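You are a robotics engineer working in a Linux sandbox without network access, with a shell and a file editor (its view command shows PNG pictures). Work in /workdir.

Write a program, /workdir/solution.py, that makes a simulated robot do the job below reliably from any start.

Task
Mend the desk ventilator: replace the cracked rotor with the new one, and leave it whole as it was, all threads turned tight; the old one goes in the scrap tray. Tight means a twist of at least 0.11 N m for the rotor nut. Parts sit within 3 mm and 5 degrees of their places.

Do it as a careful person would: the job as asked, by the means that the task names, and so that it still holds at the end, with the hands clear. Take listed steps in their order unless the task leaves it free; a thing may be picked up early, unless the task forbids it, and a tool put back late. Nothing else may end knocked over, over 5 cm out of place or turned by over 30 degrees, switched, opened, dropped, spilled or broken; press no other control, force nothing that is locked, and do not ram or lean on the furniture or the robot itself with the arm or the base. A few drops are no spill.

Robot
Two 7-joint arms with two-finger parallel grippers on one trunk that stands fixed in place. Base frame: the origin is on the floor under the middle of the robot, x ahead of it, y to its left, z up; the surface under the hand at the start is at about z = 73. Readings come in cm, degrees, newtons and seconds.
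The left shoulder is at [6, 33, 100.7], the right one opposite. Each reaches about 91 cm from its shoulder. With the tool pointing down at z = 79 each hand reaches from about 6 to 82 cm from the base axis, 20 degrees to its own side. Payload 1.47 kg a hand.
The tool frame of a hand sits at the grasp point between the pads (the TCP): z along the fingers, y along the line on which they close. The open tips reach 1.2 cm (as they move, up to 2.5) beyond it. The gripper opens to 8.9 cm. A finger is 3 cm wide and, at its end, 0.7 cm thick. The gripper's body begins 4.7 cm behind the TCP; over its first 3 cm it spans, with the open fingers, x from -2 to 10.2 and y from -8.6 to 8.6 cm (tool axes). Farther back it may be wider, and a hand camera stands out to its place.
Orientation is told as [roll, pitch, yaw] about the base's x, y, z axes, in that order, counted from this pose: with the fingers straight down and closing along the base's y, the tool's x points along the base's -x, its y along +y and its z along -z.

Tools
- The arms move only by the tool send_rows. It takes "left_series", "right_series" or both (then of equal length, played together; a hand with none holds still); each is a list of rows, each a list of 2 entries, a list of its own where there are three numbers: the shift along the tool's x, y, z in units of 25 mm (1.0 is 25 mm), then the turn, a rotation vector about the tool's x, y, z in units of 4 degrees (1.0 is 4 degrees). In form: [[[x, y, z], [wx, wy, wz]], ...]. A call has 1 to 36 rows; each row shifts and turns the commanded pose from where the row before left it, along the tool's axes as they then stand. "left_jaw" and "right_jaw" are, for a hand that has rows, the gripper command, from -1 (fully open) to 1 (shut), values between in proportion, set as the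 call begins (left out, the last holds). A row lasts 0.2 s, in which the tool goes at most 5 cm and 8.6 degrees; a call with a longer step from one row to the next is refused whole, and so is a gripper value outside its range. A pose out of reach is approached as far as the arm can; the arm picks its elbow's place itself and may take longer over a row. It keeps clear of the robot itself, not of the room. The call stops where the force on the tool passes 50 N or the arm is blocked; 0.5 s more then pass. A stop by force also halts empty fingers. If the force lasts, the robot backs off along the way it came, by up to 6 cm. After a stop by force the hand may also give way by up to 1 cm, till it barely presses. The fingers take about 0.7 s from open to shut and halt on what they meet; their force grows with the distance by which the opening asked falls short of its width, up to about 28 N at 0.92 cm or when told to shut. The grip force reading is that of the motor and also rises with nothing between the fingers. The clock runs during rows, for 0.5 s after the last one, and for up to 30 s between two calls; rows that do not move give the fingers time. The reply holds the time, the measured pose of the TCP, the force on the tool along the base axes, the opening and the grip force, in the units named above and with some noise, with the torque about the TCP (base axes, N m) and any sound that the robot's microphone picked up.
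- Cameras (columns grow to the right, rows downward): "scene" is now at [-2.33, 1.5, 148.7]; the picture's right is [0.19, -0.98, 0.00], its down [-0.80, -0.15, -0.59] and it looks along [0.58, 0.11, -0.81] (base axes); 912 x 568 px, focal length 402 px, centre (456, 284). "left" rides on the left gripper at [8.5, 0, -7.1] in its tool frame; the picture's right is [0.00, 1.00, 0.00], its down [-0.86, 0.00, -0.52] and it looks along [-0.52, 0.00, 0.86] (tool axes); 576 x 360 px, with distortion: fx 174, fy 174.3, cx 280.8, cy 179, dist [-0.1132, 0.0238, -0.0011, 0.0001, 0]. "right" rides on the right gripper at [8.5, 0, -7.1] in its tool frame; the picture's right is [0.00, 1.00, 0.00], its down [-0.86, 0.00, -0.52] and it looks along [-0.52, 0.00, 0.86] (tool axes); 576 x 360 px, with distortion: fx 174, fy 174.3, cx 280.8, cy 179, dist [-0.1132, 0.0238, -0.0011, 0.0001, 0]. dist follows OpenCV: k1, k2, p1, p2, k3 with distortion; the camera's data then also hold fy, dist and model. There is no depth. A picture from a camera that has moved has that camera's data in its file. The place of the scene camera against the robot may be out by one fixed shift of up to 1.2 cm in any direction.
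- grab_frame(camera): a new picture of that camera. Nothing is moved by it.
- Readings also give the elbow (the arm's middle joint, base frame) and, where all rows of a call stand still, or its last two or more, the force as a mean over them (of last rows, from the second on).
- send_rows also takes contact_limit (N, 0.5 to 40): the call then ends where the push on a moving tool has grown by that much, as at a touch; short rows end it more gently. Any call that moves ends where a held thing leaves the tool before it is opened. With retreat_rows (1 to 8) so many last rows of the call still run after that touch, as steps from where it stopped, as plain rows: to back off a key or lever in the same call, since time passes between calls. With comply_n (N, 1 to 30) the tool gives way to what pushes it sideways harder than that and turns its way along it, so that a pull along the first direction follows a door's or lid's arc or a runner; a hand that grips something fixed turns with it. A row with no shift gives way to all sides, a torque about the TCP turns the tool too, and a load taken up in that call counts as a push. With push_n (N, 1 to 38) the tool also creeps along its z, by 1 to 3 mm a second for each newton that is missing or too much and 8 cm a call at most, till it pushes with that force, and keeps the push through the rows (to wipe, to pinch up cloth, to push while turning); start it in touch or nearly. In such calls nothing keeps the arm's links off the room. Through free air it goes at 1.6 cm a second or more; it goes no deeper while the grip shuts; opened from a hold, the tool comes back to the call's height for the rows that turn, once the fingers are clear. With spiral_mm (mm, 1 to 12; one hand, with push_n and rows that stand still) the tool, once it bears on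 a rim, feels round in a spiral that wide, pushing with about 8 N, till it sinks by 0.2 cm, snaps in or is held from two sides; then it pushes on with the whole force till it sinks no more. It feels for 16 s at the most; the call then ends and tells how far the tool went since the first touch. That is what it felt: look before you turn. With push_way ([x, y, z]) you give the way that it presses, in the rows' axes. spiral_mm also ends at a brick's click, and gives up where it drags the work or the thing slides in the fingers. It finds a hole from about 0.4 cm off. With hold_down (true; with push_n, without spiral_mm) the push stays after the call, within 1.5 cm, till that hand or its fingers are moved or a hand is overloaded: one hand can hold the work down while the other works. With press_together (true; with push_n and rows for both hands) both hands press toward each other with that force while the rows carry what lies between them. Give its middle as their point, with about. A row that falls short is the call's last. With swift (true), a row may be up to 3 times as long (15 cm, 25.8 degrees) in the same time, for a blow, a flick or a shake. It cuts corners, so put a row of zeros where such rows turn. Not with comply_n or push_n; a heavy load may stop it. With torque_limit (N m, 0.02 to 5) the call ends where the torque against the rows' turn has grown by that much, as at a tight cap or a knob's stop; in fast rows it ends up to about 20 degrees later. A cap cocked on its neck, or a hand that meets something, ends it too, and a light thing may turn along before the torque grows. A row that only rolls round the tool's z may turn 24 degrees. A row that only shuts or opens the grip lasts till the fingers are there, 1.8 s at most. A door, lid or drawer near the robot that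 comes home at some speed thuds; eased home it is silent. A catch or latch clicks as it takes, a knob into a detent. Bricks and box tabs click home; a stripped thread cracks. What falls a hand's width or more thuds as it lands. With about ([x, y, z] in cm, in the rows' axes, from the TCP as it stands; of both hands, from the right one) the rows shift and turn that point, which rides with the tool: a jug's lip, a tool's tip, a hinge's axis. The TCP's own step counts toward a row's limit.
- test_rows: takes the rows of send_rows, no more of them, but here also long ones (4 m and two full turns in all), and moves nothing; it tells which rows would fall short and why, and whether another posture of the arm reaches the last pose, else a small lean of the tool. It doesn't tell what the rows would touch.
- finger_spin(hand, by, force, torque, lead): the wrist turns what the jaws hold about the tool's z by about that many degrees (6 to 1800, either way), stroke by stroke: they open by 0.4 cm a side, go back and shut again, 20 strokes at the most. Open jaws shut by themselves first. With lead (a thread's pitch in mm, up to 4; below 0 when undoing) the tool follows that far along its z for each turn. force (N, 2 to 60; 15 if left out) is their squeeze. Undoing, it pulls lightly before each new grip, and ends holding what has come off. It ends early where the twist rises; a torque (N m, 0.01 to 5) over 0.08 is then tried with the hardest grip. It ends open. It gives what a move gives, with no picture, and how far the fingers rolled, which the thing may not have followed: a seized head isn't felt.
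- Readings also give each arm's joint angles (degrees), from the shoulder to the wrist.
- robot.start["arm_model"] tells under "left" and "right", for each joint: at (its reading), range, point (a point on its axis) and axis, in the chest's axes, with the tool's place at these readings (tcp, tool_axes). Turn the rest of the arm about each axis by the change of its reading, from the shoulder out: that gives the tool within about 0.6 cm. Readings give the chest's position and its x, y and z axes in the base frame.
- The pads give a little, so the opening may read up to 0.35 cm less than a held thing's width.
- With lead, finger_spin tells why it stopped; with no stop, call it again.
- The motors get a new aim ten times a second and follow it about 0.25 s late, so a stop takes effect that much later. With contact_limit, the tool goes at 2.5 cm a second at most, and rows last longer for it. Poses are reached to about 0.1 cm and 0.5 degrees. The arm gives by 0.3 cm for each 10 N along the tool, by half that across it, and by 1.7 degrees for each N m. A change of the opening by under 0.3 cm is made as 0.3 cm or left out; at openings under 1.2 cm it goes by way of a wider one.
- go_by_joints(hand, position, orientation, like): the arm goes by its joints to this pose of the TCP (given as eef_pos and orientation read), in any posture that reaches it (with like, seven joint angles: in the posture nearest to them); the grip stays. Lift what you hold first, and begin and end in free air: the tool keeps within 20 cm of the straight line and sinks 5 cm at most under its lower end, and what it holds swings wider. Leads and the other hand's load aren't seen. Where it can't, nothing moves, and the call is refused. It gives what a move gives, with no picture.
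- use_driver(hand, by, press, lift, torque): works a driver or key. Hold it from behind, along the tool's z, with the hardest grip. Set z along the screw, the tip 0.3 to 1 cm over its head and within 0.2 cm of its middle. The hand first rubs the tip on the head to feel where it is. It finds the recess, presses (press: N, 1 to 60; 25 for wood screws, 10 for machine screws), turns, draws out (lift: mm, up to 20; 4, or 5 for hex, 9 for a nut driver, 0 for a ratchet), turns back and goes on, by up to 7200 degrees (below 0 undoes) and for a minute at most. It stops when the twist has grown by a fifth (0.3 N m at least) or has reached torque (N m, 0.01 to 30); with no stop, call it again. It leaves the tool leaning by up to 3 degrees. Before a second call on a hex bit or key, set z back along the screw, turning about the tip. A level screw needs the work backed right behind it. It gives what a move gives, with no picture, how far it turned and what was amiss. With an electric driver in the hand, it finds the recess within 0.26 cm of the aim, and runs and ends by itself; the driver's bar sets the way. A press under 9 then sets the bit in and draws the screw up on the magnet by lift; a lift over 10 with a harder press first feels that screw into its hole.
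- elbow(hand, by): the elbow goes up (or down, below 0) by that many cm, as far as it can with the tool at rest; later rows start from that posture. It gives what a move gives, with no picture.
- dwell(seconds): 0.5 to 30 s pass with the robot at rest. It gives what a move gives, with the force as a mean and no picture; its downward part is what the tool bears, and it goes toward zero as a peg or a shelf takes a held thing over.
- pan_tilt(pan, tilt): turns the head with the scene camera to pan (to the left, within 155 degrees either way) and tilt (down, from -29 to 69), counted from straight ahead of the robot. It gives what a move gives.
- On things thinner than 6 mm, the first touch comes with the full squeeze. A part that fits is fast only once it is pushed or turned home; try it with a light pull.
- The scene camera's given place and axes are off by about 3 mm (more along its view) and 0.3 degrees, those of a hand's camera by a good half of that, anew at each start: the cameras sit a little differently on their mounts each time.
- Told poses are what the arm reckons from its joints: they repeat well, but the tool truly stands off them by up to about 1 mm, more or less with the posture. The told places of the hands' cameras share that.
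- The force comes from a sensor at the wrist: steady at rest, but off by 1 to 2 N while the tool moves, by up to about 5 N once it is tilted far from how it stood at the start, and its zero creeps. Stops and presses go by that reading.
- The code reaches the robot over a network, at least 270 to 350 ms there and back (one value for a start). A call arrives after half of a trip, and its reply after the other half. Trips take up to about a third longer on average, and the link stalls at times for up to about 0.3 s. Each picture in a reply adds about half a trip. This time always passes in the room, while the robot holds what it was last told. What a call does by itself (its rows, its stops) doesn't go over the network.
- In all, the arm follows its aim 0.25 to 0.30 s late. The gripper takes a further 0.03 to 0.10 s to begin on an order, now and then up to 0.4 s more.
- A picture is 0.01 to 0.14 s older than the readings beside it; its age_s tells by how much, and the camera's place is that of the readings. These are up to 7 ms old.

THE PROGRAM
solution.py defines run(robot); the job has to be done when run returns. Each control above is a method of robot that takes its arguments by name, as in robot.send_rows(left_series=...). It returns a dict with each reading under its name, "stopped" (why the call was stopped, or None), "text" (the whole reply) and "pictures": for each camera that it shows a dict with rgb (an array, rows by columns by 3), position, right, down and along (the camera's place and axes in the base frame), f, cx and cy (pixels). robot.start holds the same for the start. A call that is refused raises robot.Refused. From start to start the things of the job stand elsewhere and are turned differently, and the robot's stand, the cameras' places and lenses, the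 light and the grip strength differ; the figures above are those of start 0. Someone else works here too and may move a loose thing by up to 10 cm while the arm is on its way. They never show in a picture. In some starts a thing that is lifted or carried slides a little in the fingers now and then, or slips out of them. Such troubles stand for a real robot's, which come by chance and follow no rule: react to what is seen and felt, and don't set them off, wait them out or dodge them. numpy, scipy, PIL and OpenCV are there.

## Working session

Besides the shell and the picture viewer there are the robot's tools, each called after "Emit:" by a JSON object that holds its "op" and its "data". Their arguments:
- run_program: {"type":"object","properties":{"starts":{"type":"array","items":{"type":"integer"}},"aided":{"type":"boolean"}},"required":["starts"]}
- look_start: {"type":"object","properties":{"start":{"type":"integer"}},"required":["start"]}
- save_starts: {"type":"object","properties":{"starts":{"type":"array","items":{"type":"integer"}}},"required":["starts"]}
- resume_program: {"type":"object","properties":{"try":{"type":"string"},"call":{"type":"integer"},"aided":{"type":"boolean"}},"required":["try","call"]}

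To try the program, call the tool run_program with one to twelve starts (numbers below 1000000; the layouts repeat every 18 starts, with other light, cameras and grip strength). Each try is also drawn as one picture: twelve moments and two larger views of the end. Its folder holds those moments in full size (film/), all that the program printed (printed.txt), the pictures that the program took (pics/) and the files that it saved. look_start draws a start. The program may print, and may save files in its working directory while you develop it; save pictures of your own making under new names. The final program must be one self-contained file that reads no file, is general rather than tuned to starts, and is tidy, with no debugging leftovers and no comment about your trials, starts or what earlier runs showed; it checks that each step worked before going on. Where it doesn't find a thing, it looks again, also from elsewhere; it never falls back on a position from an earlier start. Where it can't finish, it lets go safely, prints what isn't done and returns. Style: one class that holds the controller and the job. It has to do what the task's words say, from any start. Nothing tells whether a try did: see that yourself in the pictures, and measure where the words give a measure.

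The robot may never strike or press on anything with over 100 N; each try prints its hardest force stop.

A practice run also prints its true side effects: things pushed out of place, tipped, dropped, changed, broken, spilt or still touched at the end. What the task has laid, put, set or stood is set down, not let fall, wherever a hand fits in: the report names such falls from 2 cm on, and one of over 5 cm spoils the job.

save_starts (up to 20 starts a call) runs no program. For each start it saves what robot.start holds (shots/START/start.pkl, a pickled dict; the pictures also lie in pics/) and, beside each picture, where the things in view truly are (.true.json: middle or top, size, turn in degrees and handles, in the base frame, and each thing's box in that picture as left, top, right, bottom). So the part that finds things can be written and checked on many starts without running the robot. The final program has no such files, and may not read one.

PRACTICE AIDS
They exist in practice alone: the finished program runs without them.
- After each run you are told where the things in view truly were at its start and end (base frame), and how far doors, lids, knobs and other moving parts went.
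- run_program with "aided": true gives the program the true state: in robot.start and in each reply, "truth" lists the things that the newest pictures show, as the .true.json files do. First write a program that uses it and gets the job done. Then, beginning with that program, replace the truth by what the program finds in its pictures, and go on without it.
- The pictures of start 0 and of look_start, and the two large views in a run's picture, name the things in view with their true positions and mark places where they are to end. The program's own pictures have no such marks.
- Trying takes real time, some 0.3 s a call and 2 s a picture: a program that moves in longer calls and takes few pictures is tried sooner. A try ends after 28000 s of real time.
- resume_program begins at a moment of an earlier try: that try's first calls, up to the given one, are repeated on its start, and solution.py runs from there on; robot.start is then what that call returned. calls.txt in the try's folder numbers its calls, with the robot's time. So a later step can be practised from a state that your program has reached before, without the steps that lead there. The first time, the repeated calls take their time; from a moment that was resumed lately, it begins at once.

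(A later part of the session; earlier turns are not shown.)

```bash
cd /workdir && ls && ls dev && wc -l dev/main.py && sed -n 1,380p dev/main.py
```

```text
dev
log.txt
pics
runs
shots
solution.py
start0
aid.py
base.py
bench.py
drop1.py
drop2.py
drop3.py
e1.py
e10.py
e11.py
e12.py
e13.py
e14.py
e15.py
e16.py
e17.py
e18.py
e19.py
e2.py
e20.py
e21.py
e22.py
e23.py
e24.py
e25.py
e26.py
e3.py
e4.py
e5.py
e6.py
e7.py
e8.py
e9.py
ed.py
f.sh
fumble.py
kin.py
last.sh
log.py
main.py
main_v1.py
main_v2.py
main_v3.py
main_v4.py
mkres.py
mont.py
mp.py
pk.py
rep.py
t1.py
t2.py
t3.py
t4.py
t5.py
t6.py
t7.py
t8.py
t9.py
1071 dev/main.py
"""Mend the desk ventilator: swap its cracked rotor for the new one.

Lengths are in cm and angles in degrees; places are in the robot's base frame.
A tool's yaw is the bearing from its camera to its fingers.
"""
from collections import namedtuple
from functools import partial

import cv2
import numpy as np
from scipy import ndimage
from scipy.optimize import least_squares
from scipy.spatial.transform import Rotation

TABLE = 73.0
CARRY = TABLE + 22.0        # tool height at which a held part clears the ventilator
SIDE = {"left": 1, "right": -1}
OTHER = {"left": "right", "right": "left"}
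SHOULDER = {"left": (6.0, 33.0), "right": (6.0, -33.0)}
REST = {"left": (44.0, 22.0, TABLE + 31.0), "right": (44.0, -42.0, TABLE + 31.0)}
YAW = {"left": 270, "right": -270}      # with the camera on the hand's own side
PARKING = {"left": (-21, 6), "right": (-19, -27), "guard": (-24, -12)}      # from the ventilator
WORKSPACE = (50.0, -5.0), 50.0, 0.5     # middle, half width and cell of the table's chart
FINGERTIP = 2.5             # how far nearly shut fingers reach beyond the tool point
CAMERA_ASIDE = 8.5          # of a hand's camera from the tool's axis
STANDOFF = 8.3              # height of the tool over what its camera measures
ENTRY = 10.0                # how far a leaning tool comes and goes along its axis
LEANS = 0, 15, 25, 35, -15, -25, -35, -45
TIP_LEANS = -25, 50         # of the tool, where it takes and where it leaves a tumbled part
HANDOVER = np.array([46.0, -10.0, TABLE + 35.0])
UP, DOWN = (0, 0, 1), (0, 0, -1)
STILL = [[0, 0, 0], [0, 0, 0]]
TRIES = 8

# Corners of a hand in its tool's axes: fingertips, knuckles, body and camera.
HAND = np.array([(x, side * y, z) for side in (1, -1) for x, y, z in (
    (1.5, 3.5, 2.3), (-1.5, 3.5, 2.3), (0, 7, -4.5), (2, 5, -4.7), (-2, 5, -4.7), (3.7, 4.5, -12),
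    (-3.7, 4.5, -12), (-6, 2, -7.5), (-6, 2, -11.5), (9, 2, -5.8), (10.2, 2, -8))])
# Heights over the table, and the ventilator's radius at each.
OUTLINE = (2.0, 2.5, 7.5, 11.5, 14.5, 17.5, 19.0), (7.2, 5.0, 5.0, 10.1, 10.1, 2.0, -2.0)
RIM_HEIGHT, RIM_RADIUS = TABLE + 13.1, 10.1
PEG_RADIUS, LUG_RADIUS = 10.8, 2.0
RING_RADIUS, RING_SAG = 9.0, 11         # of the guard, and how far it droops when held by its ring
KNOB_TOP = TABLE + 17.4
TRAY_FLOOR, TRAY_RIM, TRAY_WIDTH = TABLE + 0.4, TABLE + 2.8, 18.0
NUT_PITCH = 1.0             # mm
NUT_TIGHT, NUT_HOME = 0.13, 0.18        # N m: tight with a margin, and hard against its stop

# area: what shows of its colour from above; width, play: the finger gap that holds it;
# grip, mark: heights of the tool point and of the sighted feature over its foot;
# seat: height of its foot when fitted; lead: how far it sinks into its seat;
# shape: the (bottom, top, radius) of each drum of a part small enough to tumble;
# tilt: the angle from upright at which it then lies on its side;
# lean: of the tool that holds it while it stands level.
Part = namedtuple("Part", "name hand colour area radius width grip mark seat lead shape tilt play lean",
                  defaults=((), 90, 0.45, 0))
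CLIPS = {hand: Part(f"{hand} clip", hand, "red", 9.5, 1.65, 2.2, 3.15, 0.75, TABLE + 13.1, 1.2,
                    ((0.0, 0.25, 1.65), (0.25, 1.4, 0.9), (1.4, 2.1, 1.15)), 108) for hand in SIDE}
NUT = Part("nut", "left", "teal", 9.0, 1.5, 2.95, 2.9, 1.35, TABLE + 12.0, 1.0, ((0.0, 2.0, 1.5),))
GUARD = Part("guard", "left", "teal", 15.5, 9.6, 4.1, 6.25, 4.35, TABLE + 12.5, 0.6)
OLD_ROTOR = Part("old rotor", "left", "brown", 95.0, 7.8, 3.35, 4.2, 2.8, TABLE + 9.2, 3.8)
NEW_ROTOR = OLD_ROTOR._replace(name="new rotor", colour="blue")

# How a loose part is reached, where it lies, how high its foot is and where its top points.
Find = namedtuple("Find", "hand yaw lean place foot top", defaults=(TABLE, UP))


class VentilatorMender:
    """Finds the parts in the pictures, moves the arms and does the job."""

    def __init__(self, robot):
        self.robot = robot
        self.state = robot.start
        self.yaw = dict.fromkeys(SIDE)          # unwrapped; None while the posture is unknown
        self.aim = dict.fromkeys(SIDE)          # the axes each tool is meant to have
        self.held = dict.fromkeys(SIDE)
        self.pressing = dict.fromkeys(SIDE, False)
        self.camera_shift = {hand: np.zeros(3) for hand in SIDE}
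        self.peg_shift = {hand: np.zeros(2) for hand in SIDE}
        self.head = None
        self.view = None                        # the picture of the latest measurement
        self.chart = None                       # how much bare table lies round each spot
        self.centre = None                      # the ventilator's axis
        self.bearing = None                     # from its axis to its left peg
        self.places = {}                        # where parts were last known to be
        self.slipped = set()                    # names of parts that have left the fingers unasked

    # ---------------------------------------------------------------- the job

    def run(self):
        steps = [
            ("find the ventilator", self.find_ventilator),
            ("take the left clip off", partial(self.take_clip_off, "left")),
            ("take the right clip off", partial(self.take_clip_off, "right")),
            ("take the guard off", self.take_guard_off),
            ("unscrew the nut", self.unscrew_nut),
            ("put the old rotor in the scrap tray", self.scrap_old_rotor),
            ("fit the new rotor", self.fit_new_rotor),
            ("screw the nut on tight", self.fit_nut),
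            ("fit the guard", self.fit_guard),
            ("fit the left clip", partial(self.fit_clip, "left")),
            ("fit the right clip", partial(self.fit_clip, "right")),
        ]
        while steps and self.attempt(*steps[0]):
            steps.pop(0)
        self.let_go()
        print("Not done: " + "; ".join(name for name, _ in steps) if steps else "Done.")

    def attempt(self, name, step):
        """Run a step; after a setback, free the hands and begin it again."""
        for _ in range(TRIES):
            try:
                step()
                return True
            except (RuntimeError, self.robot.Refused) as trouble:
                print(f"Setback in '{name}': {trouble}")
                self.let_go()
        return False

    def let_go(self):
        """Set down what is carried, release what is not, and draw both hands back."""
        for hand in sorted(SIDE, key=lambda hand: self.held[hand] is not None):
            unload = [self.park, self.rest, self.park] if self.held[hand] else []
            for action in unload + [self.withdraw, self.rest]:
                try:
                    action(hand)
                except (RuntimeError, self.robot.Refused) as trouble:
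                    print(f"Setback in clearing the {hand} hand: {trouble}")

    def find_ventilator(self):
        for hand in SIDE:
            self.swing(hand, YAW[hand])
        for picture in self.look_around():
            self.centre = self.see_part(picture, WORKSPACE[0], GUARD, GUARD.seat, within=32.0)
            if self.centre is not None:
                break
        else:
            raise RuntimeError("the ventilator is not in sight")
        self.rest("right")
        self.survey()
        self.calibrate("left", self.centre, RIM_HEIGHT, self.see_rim)
        self.rest("left")
        clip = CLIPS["right"]
        self.calibrate("right", self.peg("right"), clip.seat + clip.mark,
                       partial(self.see_part, part=clip, foot=clip.seat, within=2.5))
        self.rest("right")

    def take_clip_off(self, hand):
        clip = CLIPS[hand]
        self.survey()
        self.rest("left")
        self.hold_ventilator(OTHER[hand])
        place = self.sight(hand, clip, self.peg(hand), clip.seat, YAW[hand], within=1.5)
        if place is not None:
            if clip.name not in self.places:
                self.peg_shift[hand] += place - self.peg(hand)
            self.grip(hand, clip, place, clip.seat)
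            self.take(hand, clip, guided=2.5)
        self.rest(OTHER[hand])
        self.put_aside(clip)

    def take_guard_off(self):
        self.survey()
        place = self.sight("left", GUARD, self.centre, GUARD.seat, YAW["left"], within=1.5)
        if place is not None:
            self.grip("left", GUARD, place, GUARD.seat)
            self.take("left", GUARD, guided=1.5)
        self.put_aside(GUARD)

    def unscrew_nut(self):
        self.survey()
        if self.on_shaft(NUT):
            fell_back = NUT.name in self.slipped
            self.grip("left", NUT, self.centre, NUT.seat + 0.3 * fell_back)
            if fell_back:       # it jams on the thread's first turn unless it is run on a little
                self.call("finger_spin", hand="left", by=360, lead=NUT_PITCH, force=20, torque=0.07)
            self.spin(-1, "come off", force=25)
            self.take("left", NUT, guided=1.0)
        self.put_aside(NUT)

    def scrap_old_rotor(self):
        self.survey()
        on_shaft = self.on_shaft(OLD_ROTOR)
        tray, holds_rotor = self.find_tray()
        if holds_rotor:
            return
        place, foot = (self.centre, OLD_ROTOR.seat) if on_shaft else (self.make_ready(OLD_ROTOR), TABLE)
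        lean = self.lean_for(tray)
        rotor = self.with_lean(OLD_ROTOR, lean)
        self.travel("left", place, self.toward_shoulder("left", place), lean)
        self.grip("left", rotor, place, foot)
        self.take("left", rotor, guided=4.5)
        way = tray - self.centre
        clear = self.centre + way * min(1.0, 21.0 / np.linalg.norm(way))
        self.travel("left", clear, self.toward_shoulder("left", tray), lean)
        self.set_down("left", tray, TRAY_FLOOR)
        if not self.look_into_tray(tray)[1]:
            raise RuntimeError("the old rotor does not lie in the tray")

    def fit_new_rotor(self):
        self.survey()
        self.pick_up(NEW_ROTOR)
        self.insert(NEW_ROTOR, self.centre, NEW_ROTOR.seat + 1.0, spiral=4)
        self.release("left")
        self.survey()
        if not self.on_shaft(NEW_ROTOR):
            raise RuntimeError("the new rotor is not on the shaft")

    def fit_nut(self):
        self.survey()
        if self.on_shaft(NUT):
            self.grip("left", NUT, self.centre, NUT.seat + 0.3)
        else:
            if NUT.name in self.slipped:
                self.make_ready(NUT)
                self.survey()
                if not self.on_shaft(NEW_ROTOR):
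                    self.fit_new_rotor()
            self.pick_up(NUT)
            self.insert(NUT, self.centre, NUT.seat + 0.8, spiral=3)
        self.spin(1, "twist", force=20, torque=0.07)
        self.release("left")
        self.survey()
        if not self.on_shaft(NUT):
            raise RuntimeError("the nut is not on the shaft")
        self.tighten_nut()

    def tighten_nut(self):
        """Turn in small steps and read the twist at rest, so that the ventilator is not turned along."""
        self.send("left", [STILL] * 4)
        zero = self.state["left_wrist_torque"][2]
        self.grip("left", NUT, self.centre, NUT.seat)
        self.yaw["left"] = None
        tight_steps = 0
        for _ in range(16):
            self.send("left", [[[0, 0, 0], [0, 0, 0.4]]] * 2 + [STILL] * 3)
            twist = self.state["left_wrist_torque"][2] - zero
            tight_steps += twist >= NUT_TIGHT
            if twist >= NUT_HOME or tight_steps == 6:
                self.release("left")
                return
        raise RuntimeError("the nut is not tight yet")

    def fit_guard(self):
        self.survey()
        self.pick_up(GUARD)
        self.insert(GUARD, self.centre, GUARD.seat + 0.3, spiral=3)
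        self.release("left")
        self.survey()
        if self.sight("left", GUARD, self.centre, GUARD.seat, YAW["left"], within=0.4) is None:
            raise RuntimeError("the guard sits askew")

    def fit_clip(self, hand):
        clip = CLIPS[hand]
        self.survey()
        self.rest("left")
        if np.linalg.norm(self.places[clip.name] - self.peg(hand)) < 5.0:
            self.take_clip_off(hand)
        self.pick_up(clip)
        self.travel(hand, self.peg(hand), YAW[hand])
        self.hold_ventilator(OTHER[hand])
        self.insert(clip, self.peg(hand), clip.seat + 0.9, spiral=5)
        for force in (20, 29, 38):
            if "snap" not in self.state["text"]:
                self.press(hand, force)
        if "snap" not in self.state["text"]:
            raise RuntimeError("the clip did not snap home")
        self.release(hand)
        self.rest(OTHER[hand])
        if self.sight(hand, clip, self.peg(hand), clip.seat, YAW[hand], within=1.0) is None:
            raise RuntimeError("the clip is not on its peg")
        self.rest(hand)

    # ---------------------------------------------------------------- handling

    def hold_ventilator(self, hand):
        """Press on the guard's knob with shut fingers, leaning away from the other hand."""
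        self.rise(hand)
        self.jaw(hand, 0)
        axes = self.axes(225 * SIDE[hand], 25, 125 * SIDE[hand])
        point = np.append(self.centre, KNOB_TOP) - FINGERTIP * axes[:, 2]
        self.move(hand, point + [0, 0, 6], axes)
        self.move(hand, point + [0, 0, 1.5], axes)
        self.touch(hand, point[2] - 0.8)
        self.press(hand, 30, hold_down=True)

    def press(self, hand, force, **options):
        """Push straight down, giving way to the sides."""
        self.pressing[hand] = force > 1
        self.send(hand, [STILL] * 15, push_n=force, push_way=(-self.pose(hand)[1][2]).tolist(),
                  comply_n=1, **options)

    def ease(self, hand):
        if self.pressing[hand]:
            self.press(hand, 1)

    def grip(self, hand, part, place, foot):
        point = np.append(place, foot + part.grip)
        self.jaw(hand, part.width + part.play + 1.55)
        self.settle(hand, point - 2.5 * self.aim[hand][:, 2])
        self.move(hand, point, step=0.5, contact_limit=6)
        if self.state["stopped"]:
            if np.linalg.norm(self.pose(hand)[0] - point) > 1.3:
                raise RuntimeError(f"the fingers met something beside the {part.name}")
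            self.back_off(hand, 0.3)
        self.jaw(hand, 0)
        self.check_grip(hand, part)

    def check_grip(self, hand, part):
        self.places[part.name] = self.pose(hand)[0][:2]
        if abs(self.state[hand + "_finger_gap"] - part.width) > part.play:
            self.held[hand] = None
            self.slipped.add(part.name)
            raise RuntimeError(f"the {part.name} is not in the fingers")

    def take(self, hand, part, guided=0.0):
        """Lift a gripped part, slowly as far as its seat guides it; from there on it counts as carried."""
        if guided:
            self.shift(hand, guided, step=max(0.2, guided / 12))
        self.check_grip(hand, part)
        self.held[hand] = part
        self.rise(hand)

    def pick_up(self, part):
        self.grip(part.hand, part, self.make_ready(part), TABLE)
        self.take(part.hand, part)

    def put_aside(self, part):
        """Park a part just taken off; if it was already off its seat, fetch it from where it lies."""
        if not self.held[part.hand]:
            self.pick_up(part)
        self.park(part.hand)
        self.rest("right")

    def park(self, hand):
        part = self.held[hand]
        if part:
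            self.rise(hand)
            place = self.free_place(hand, part, room=max(part.radius + 2.5, 6.0))
            self.travel(hand, place, *self.stance(part, place, [hand], [part.lean])[1:])
            self.set_down(hand, place, TABLE)

    def set_down(self, hand, place, floor):
        part = self.held[hand]
        height = floor + part.grip
        self.move(hand, (*place, height + 8.0))
        self.move(hand, (*place, height + 2.0), step=0.5, contact_limit=6)
        if not self.state["stopped"]:
            self.touch(hand, height - 2.0)
        if self.pose(hand)[0][2] > height + 1.5:
            raise RuntimeError(f"something is in the way of the {part.name}")
        self.release(hand)

    def insert(self, part, place, entered, spiral):
        """Lower a held part onto its seat and feel for the way in until its foot is below `entered`."""
        hand = part.hand
        self.travel(hand, place, YAW[hand])
        self.settle(hand, (*place, part.seat + part.lead + part.grip + 1.2))
        self.touch(hand, part.seat + part.grip - 1.0)
        for feels_left in (2, 1, 0):
            if self.pose(hand)[0][2] - part.grip < entered:
                break
            if not feels_left:
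                raise RuntimeError(f"the {part.name} does not go onto its seat")
            self.pressing[hand] = True
            self.send(hand, [STILL] * 5, push_n=5, spiral_mm=spiral)
            self.ease(hand)
        self.held[hand] = None

    def spin(self, way, sign, **options):
        """Turn the nut on (way 1) or off (way -1) until the reply holds `sign`."""
        self.ease("left")
        self.yaw["left"] = None
        for _ in range(5):
            self.call("finger_spin", hand="left", by=1800 * way, lead=NUT_PITCH * way, **options)
            if sign in (self.state["stopped"] or ""):
                return
        raise RuntimeError("the nut does not run along its thread")

    def release(self, hand):
```

```bash
cd /workdir && sed -n 380,740p dev/main.py
```

```text
    def release(self, hand):
        """Open the fingers a little and draw them back."""
        self.held[hand] = None
        self.ease(hand)
        self.jaw(hand, min(self.state[hand + "_finger_gap"] + 1.6, 8.8))
        self.back_off(hand, 3.0)

    def withdraw(self, hand):
        if self.held[hand]:
            self.touch(hand, TABLE)
        if not self.at_rest(hand):
            self.release(hand)

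    # ---------------------------------------------------------------- parts that have strayed

    def make_ready(self, part):
        """Hover over a loose part and return its place; if it has strayed or tumbled, put it right first."""
        sought = part
        for _ in range(10):
            find = self.find_loose(sought)
            upright = find.top[2] > 0.5
            sought = part._replace(hand="right") if part.shape and not upright else part
            if not upright:
                (self.move_tumbled if part.shape else self.turn_over)(sought, find)
            elif find.lean or find.foot > TABLE or find.hand != part.hand:
                self.fetch(self.with_lean(self.any_way_up(part), find.lean), find)
            else:
                return find.place
        raise RuntimeError(f"the {part.name} cannot be stood up")

    def fetch(self, part, find):
        """Take a part from an awkward place, coming along the tool's axis, and park it."""
        hand, yaw, lean, place, foot, _ = find
        way = self.axes(yaw, lean)[:, 2]
        place = place - 1.6 * bool(part.shape) * way[:2]
        entry = np.append(place, foot + part.grip) - ENTRY * way
        self.rest(OTHER[hand])
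        self.travel(hand, entry[:2], yaw, lean)
        self.approach(hand, np.minimum(entry, (*entry[:2], CARRY + 2)))
        self.grip(hand, part, place, foot)
        self.take(hand, part)
        self.park(hand)

    def move_tumbled(self, part, find):
        """The left hand passes a tumbled part on; the right one, which has room to lean, stands it up."""
        hand = find.hand
        wanted = find.yaw if abs(find.top[2]) > 0.5 else self.bearing_of(-find.top)
        yaw = self.stance(part, find.place, [hand], [0], wanted)[1]
        self.travel(hand, find.place, yaw)
        self.grip(hand, self.any_way_up(part), find.place, TABLE)
        self.take(hand, self.any_way_up(part))
        if hand == "left":
            self.park(hand)
            return
        place = self.free_place(hand, part, room=11.0)
        across = self.toward_shoulder(hand, place) - 80
        self.travel(hand, place, across + 180 * (self.between(yaw, wanted) > 90))
        self.set_down(hand, place, TABLE)
        for _ in range(3):
            find = self.examine(part, place, (hand, across, 0))
            if find is None or find.top[2] > 0.5:
                break
            askew = 0 if find.top[2] < -0.5 else (self.bearing_of(-find.top) - across + 180) % 360 - 180
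            if abs(askew) > 25:
                break
            place = find.place
            self.tip(hand, part, place, across + askew)
        self.rest(hand)

    def tip(self, hand, part, place, yaw):
        """Grip a part leaning one way and set it down leaning the other: it settles on its next face."""
        part = self.with_lean(self.any_way_up(part), TIP_LEANS[0])
        before, after = (place - 2.0 * self.axes(yaw, lean)[:2, 2] for lean in TIP_LEANS)
        self.travel(hand, before, yaw, TIP_LEANS[0])
        self.grip(hand, part, before, TABLE)
        self.take(hand, part)
        self.travel(hand, after, yaw, TIP_LEANS[1])
        self.set_down(hand, after, TABLE)
        self.rise(hand)

    def turn_over(self, part, find):
        """Pass a wide part that lies upside down to the other hand, fingers to fingers, and park it."""
        giver, taker, side = find.hand, OTHER[find.hand], SIDE[find.hand]
        aside, sag, pinched = (RING_RADIUS, RING_SAG, part._replace(width=1.5)) if part == GUARD else (0, 0, part)
        self.swing(taker, -90 * side)
        self.travel(giver, find.place - (aside, 0), 90 * side)
        self.grip(giver, pinched, find.place - (aside, 0), TABLE)
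        self.take(giver, pinched)
        self.rest(giver)
        self.move(giver, HANDOVER + (0, 4 * side, 0), self.axes((90 + sag) * side, 90))
        point = self.pose(giver)[0] + (aside, -side * (part.grip + 1.35), 0)
        self.aim[taker] = self.axes(-90 * side, 90)
        self.move(taker, point - (0, side * ENTRY, 0), self.aim[taker])
        self.grip(taker, part, point[:2], point[2] - part.grip)
        self.held[taker] = part
        self.release(giver)
        self.back_off(giver, ENTRY)
        self.rest(giver)
        self.rest(taker)
        self.park(taker)

    def lay_flat(self, part, guess):
        """Park a wide part if it leans against the ventilator; return its place."""
        self.rest("right")
        yaw = self.bearing_of(guess - self.centre) % 360
        stations = guess + [(10, -8), (10, -1)] @ self.heading(np.array([yaw, yaw + 90]))
        mark = self.triangulate(part, guess, TABLE + 6.0, stations, yaw, lean=15)
        if mark is None or mark[2] < TABLE + part.mark + 2.0:
            return guess
        yaw = self.bearing_of(mark[:2] - self.centre) % 360
        steepness = min((mark[2] - TABLE) / np.hypot(part.radius, part.mark), 0.995)
        lean = np.degrees(np.arcsin(steepness) - np.arctan2(part.mark, part.radius))
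        point = mark - (part.grip - part.mark) * self.axes(yaw, lean)[:, 2]
        self.fetch(part, Find("left", yaw, lean, point[:2], point[2] - part.grip))
        return self.places[part.name]

    def bare_shaft(self):
        """Park whichever rotor is on the shaft; return whether there was one."""
        self.survey()
        for rotor in filter(self.on_shaft, (OLD_ROTOR, NEW_ROTOR)):
            self.grip("left", rotor, self.centre, rotor.seat)
            self.take("left", rotor, guided=4.5)
            self.park("left")
            return True
        return False

    @staticmethod
    def any_way_up(part):
        return part._replace(width=2.6, play=1.1, grip=2.9) if part.shape else part

    @staticmethod
    def with_lean(part, lean):
        """A part as a leaning tool holds it: higher up, by as much as the fingers' lowest corner dips."""
        dip = FINGERTIP * (np.cos(np.radians(lean)) - 1) + 1.5 * abs(np.sin(np.radians(lean)))
        return part._replace(grip=part.grip + dip, lean=0 if part.shape else lean)

    # ---------------------------------------------------------------- looking

    def picture(self, camera):
        """A new picture, with its colours balanced on the table's green."""
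        picture = dict(self.robot.grab_frame(camera=camera)["pictures"][camera])
        if camera in SIDE:
            picture["position"] = picture["position"] + self.pose(camera)[1] @ self.camera_shift[camera]
        rgb = picture["rgb"].astype(np.float32)
        red, green, blue = np.moveaxis(np.log(cv2.blur(rgb, (5, 5)) + 8), -1, 0)
        table = (abs(green - (red + blue) / 2 - 0.2) < 0.09) & (abs(red - blue) < 0.4)
        if table.mean() > 0.02:
            rgb *= np.float32([60, 75, 60]) / np.median(rgb[table], axis=0)
        picture["rgb"] = rgb
        return picture

    def scene(self, pan=5, tilt=52):
        """A picture from the head; the chart of the bare table is drawn anew from it."""
        if self.head != (pan, tilt):
            self.call("pan_tilt", pan=pan, tilt=tilt)
            self.head = pan, tilt
        picture = self.picture("scene")
        bare = self.mask(self.plan(picture, self.grid(*WORKSPACE), TABLE), "table")
        self.chart = ndimage.distance_transform_edt(ndimage.binary_closing(bare)) * WORKSPACE[2]
        return picture

    def room(self, places):
        middle, half, cell = WORKSPACE
        return ndimage.map_coordinates(self.chart, np.moveaxis(places - middle + half, -1, 0) / cell, order=1)

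    def look_around(self):
        """Pictures of the table from ever more viewpoints."""
        yield self.scene()
        for hand in SIDE:
            self.rest(hand)
        for pan in (30, -25, 5):
            yield self.scene(pan)
        middle = WORKSPACE[0] if self.centre is None else self.centre
        for hand, aside in (("left", (6, 16)), ("right", (4, -14)), ("left", (-19, 0)), ("right", (-19, -32))):
            self.rest(OTHER[hand])
            self.travel(hand, np.add(middle, aside), YAW[hand])
            yield self.picture(hand)

    def measure(self, hand, guess, height, yaw, see):
        """Hover over a feature until `see` finds it right under the tool; return its place."""
        self.travel(hand, guess, yaw, stay_low=height + STANDOFF > CARRY - 2.0)
        self.jaw(hand, 6.0)
        for _ in range(4):
            self.approach(hand, (*guess, height + STANDOFF))
            self.view = self.picture(hand)
            place = see(self.view, guess)
            if place is None or np.linalg.norm(place - guess) < 0.6:
                return place
            if np.linalg.norm(place - guess) > 3.0:
                self.travel(hand, place, yaw)
            guess = place
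        return None

    def calibrate(self, hand, guess, height, see):
        """Sight one feature from opposite yaws to learn how far the camera is off its told place."""
        places, frames = [], []
        for yaw in (90 * SIDE[hand], YAW[hand]):
            places.append(self.measure(hand, guess, height, yaw, see))
            frames.append(self.pose(hand)[1][:2, :2])
        if any(place is None for place in places):
            raise RuntimeError(f"the {hand} camera does not see the ventilator")
        shift = np.linalg.solve(frames[0] - frames[1], places[1] - places[0])
        if np.linalg.norm(shift) > 1.0:
            raise RuntimeError(f"the two views of the {hand} camera disagree")
        self.camera_shift[hand][:2] += shift

    def survey(self):
        """Measure where the ventilator stands and how it is turned."""
        for aside in ((0, 0), (-7, 0), (0, 7)):
            centre = self.measure("left", self.centre + aside, RIM_HEIGHT, YAW["left"], self.see_rim)
            if centre is not None:
                self.centre, self.bearing = centre, self.see_lug(self.view, centre)
                return
        raise RuntimeError("the ventilator's rim is not in sight")

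    def on_shaft(self, part):
        """Whether the picture of the latest survey shows this part on the ventilator's axis."""
        return self.see_part(self.view, self.centre, part, part.seat, 0.6 + part.radius / 5) is not None

    def sight(self, hand, part, guess, foot, yaw, within):
        see = partial(self.see_handle, part=part, foot=foot, within=within)
        return self.measure(hand, guess, foot + part.mark, yaw, see)

    def examine(self, part, guess, stance=None):
        """Hover over a part seen on the table and tell how it lies; None if it is not there."""
        for _ in range(3):
            hand, yaw, lean = stance or self.stance(part, guess)
            aside = ENTRY * np.sin(np.radians(lean)) if lean else CAMERA_ASIDE - part.radius / 2 * (not part.shape)
            self.rest(OTHER[hand])
            self.travel(hand, guess + aside * self.heading(yaw), yaw, lean)
            self.jaw(hand, 6.0)
            overhead = self.picture(hand)
            place = self.see_handle(overhead, guess, part, TABLE, within=12.0)
            if place is None or np.linalg.norm(place - guess) < 2.0:
                break
            guess = place
        if place is not None and not lean:
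            place = self.sight(hand, part, place, TABLE, yaw, within=12.0)
        if place is None:
            return None
        if lean or not (part.shape or part.name in self.slipped):
            return Find(hand, yaw, lean, place)
        see = self.see_lie if part.shape else self.see_face
        return Find(hand, yaw, lean, *see((overhead, self.view), place, part))

    def find_loose(self, part):
        """Look for a part all over the table, and then on the ventilator."""
        for picture in self.look_around():
            seen = self.see_part(picture, self.places.get(part.name, self.centre), part, TABLE, within=45.0)
            if seen is not None:
                if not part.shape and np.linalg.norm(seen - self.centre) < RIM_RADIUS + part.radius + 2.0:
                    seen = self.lay_flat(part, seen)
                find = self.examine(part, seen)
                if find:
                    return find
        self.rest("right")
        locate = partial(self.triangulate, part, self.centre, part.seat, self.centre + [(0, 0), (-6, 0)], YAW["left"])
        mark = locate()
        among_blades = part.name == NUT.name and (mark is None or mark[2] < NUT.seat - 1.0)
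        if among_blades and part.name in self.slipped and self.bare_shaft():
            mark = locate()
        if mark is None or np.linalg.norm(mark[:2] - self.centre) > 13.0:
            raise RuntimeError(f"the {part.name} is nowhere to be seen")
        hand = min(SIDE, key=lambda hand: self.strain(hand, mark[:2], 17.0) + 0.5 * (hand != part.hand))
        along_radius = 90 + (SIDE[hand] * self.bearing_of(mark[:2] - self.centre) - 90) % 180
        return Find(hand, SIDE[hand] * along_radius, 0, mark[:2], mark[2] - part.mark)

    def triangulate(self, part, guess, foot, stations, yaw, lean=0.0):
        """Where a part's sighted feature is, from pictures taken with the left tool at two stations."""
        pictures = []
        for station in stations:
            self.travel("left", station, yaw, lean)
            self.jaw("left", 8.8)
            pictures.append(self.picture("left"))
        return self.see_mark(pictures, guess, part, foot)

    def find_tray(self):
        """Return the tray's place and whether the old rotor lies in it."""
        for picture in self.look_around():
            seen = self.see_tray(picture, self.centre + (5, 15), within=35.0)
            if seen is not None:
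                self.rest("right")
                tray, holds_rotor = self.look_into_tray(seen)
                if tray is not None:
                    return tray, holds_rotor
        raise RuntimeError("the scrap tray is nowhere to be seen")

    def look_into_tray(self, guess):
        lean, yaw = self.lean_for(guess), self.toward_shoulder("left", guess)
        self.travel("left", guess + (2 + 14 * np.sin(np.radians(lean))) * self.heading(yaw), yaw, lean)
        picture = self.picture("left")
        tray = self.see_tray(picture, guess, within=11.0)
        return tray, tray is not None and self.see_part(picture, tray, OLD_ROTOR, TRAY_FLOOR, 2.5) is not None

    def free_place(self, hand, part, room):
        """The free spot of table nearest to where this part is best kept."""
        if self.pose(hand)[0][0] < self.centre[0] - 8.0:
            self.rest(hand)     # from there the arm would hide the table
        self.scene()
        grid = self.grid(*WORKSPACE)
        liked = self.centre + PARKING.get(part.name, PARKING[part.hand])
        lack = (np.maximum(0, room - self.chart)
                + np.maximum(0, 20.5 + part.radius / 4 - np.linalg.norm(grid - self.centre, axis=-1))
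                + np.maximum(0, grid[..., 1] - self.centre[1] - 28)
                + np.maximum(self.strain(hand, grid, 14.5), self.strain(part.hand, grid, 14.5)))
        cost = 20 * lack + np.linalg.norm((grid - liked) * (2.5, 1), axis=-1)
        return grid[np.unravel_index(cost.argmin(), cost.shape)]

    # ---------------------------------------------------------------- pictures

    @staticmethod
    def grid(middle, half, cell):
        steps = np.arange(-half, half + cell / 2, cell)
        return np.stack(np.meshgrid(steps, steps, indexing="ij"), axis=-1) + middle

    @staticmethod
    def plan(picture, grid, height):
        """The picture's colours at these places of a level plane; black where it shows none."""
        rays = np.dstack([grid, np.full(grid.shape[:2], height)]) - picture["position"]
        depth = np.maximum(rays @ picture["along"], 1.0)
        x, y = rays @ picture["right"] / depth, rays @ picture["down"] / depth
        k1, k2, p1, p2, k3 = picture.get("dist", np.zeros(5))
        r2 = x * x + y * y
        radial = 1 + r2 * (k1 + r2 * (k2 + r2 * k3))
        u = (x * radial + 2 * p1 * x * y + p2 * (r2 + 2 * x * x)) * picture["f"] + picture["cx"]
        v = (y * radial + 2 * p2 * x * y + p1 * (r2 + 2 * y * y)) * picture.get("fy", picture["f"]) + picture["cy"]
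        return cv2.remap(picture["rgb"], np.float32(u), np.float32(v), cv2.INTER_LINEAR)

    @staticmethod
    def apparent(picture, points, height):
        """Where the lines of sight to these points cross a level plane."""
        rays = points - picture["position"]
        return (picture["position"] + rays * (height - picture["position"][2]) / rays[..., 2:])[..., :2]

    @staticmethod
    def mask(rgb, colour):
        rgb = cv2.blur(rgb, (3, 3))
        red, green, blue = np.moveaxis(np.log(rgb + 8), -1, 0)
        greenness = green - (red + blue) / 2
        if colour == "table":
            return (greenness > 0.1) & (abs(red - blue) < 0.35) & (green > red)
        if colour == "teal":
            under_glare = rgb[..., 1:].min(axis=-1) - rgb[..., 0] > 24
            return (((green - red > 0.55) & (blue - red > 0.35)) | under_glare) & (blue - green < 0.1)
        if colour == "red":
            return red - green > 0.5
        if colour == "blue":
            return (blue - red > 0.4) & (blue - green > 0.25)
        if colour == "brown":
            return (red - blue > 0.25) & (red - green > -0.08) & (red - green < 0.25)
        return (greenness < 0.1) & (rgb.min(axis=-1) < 80) & (rgb.max(axis=-1) > 0)

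    def see_part(self, picture, guess, part, foot, within):
        """The middle of the patch nearest to the guess that has the part's colour and size."""
        cell, height = max(0.05, within / 200), foot + part.mark
        grid = self.grid(guess, within + part.radius + 2.0, cell)
        rgb = self.plan(picture, grid, height)
        labels, _ = ndimage.label(ndimage.binary_fill_holes(self.mask(rgb, part.colour)))
        areas = np.bincount(labels.ravel()) * cell ** 2
        others = [place for name, place in self.places.items()
                  if name != part.name and {name, part.name} <= {"left clip", "right clip"}]
```

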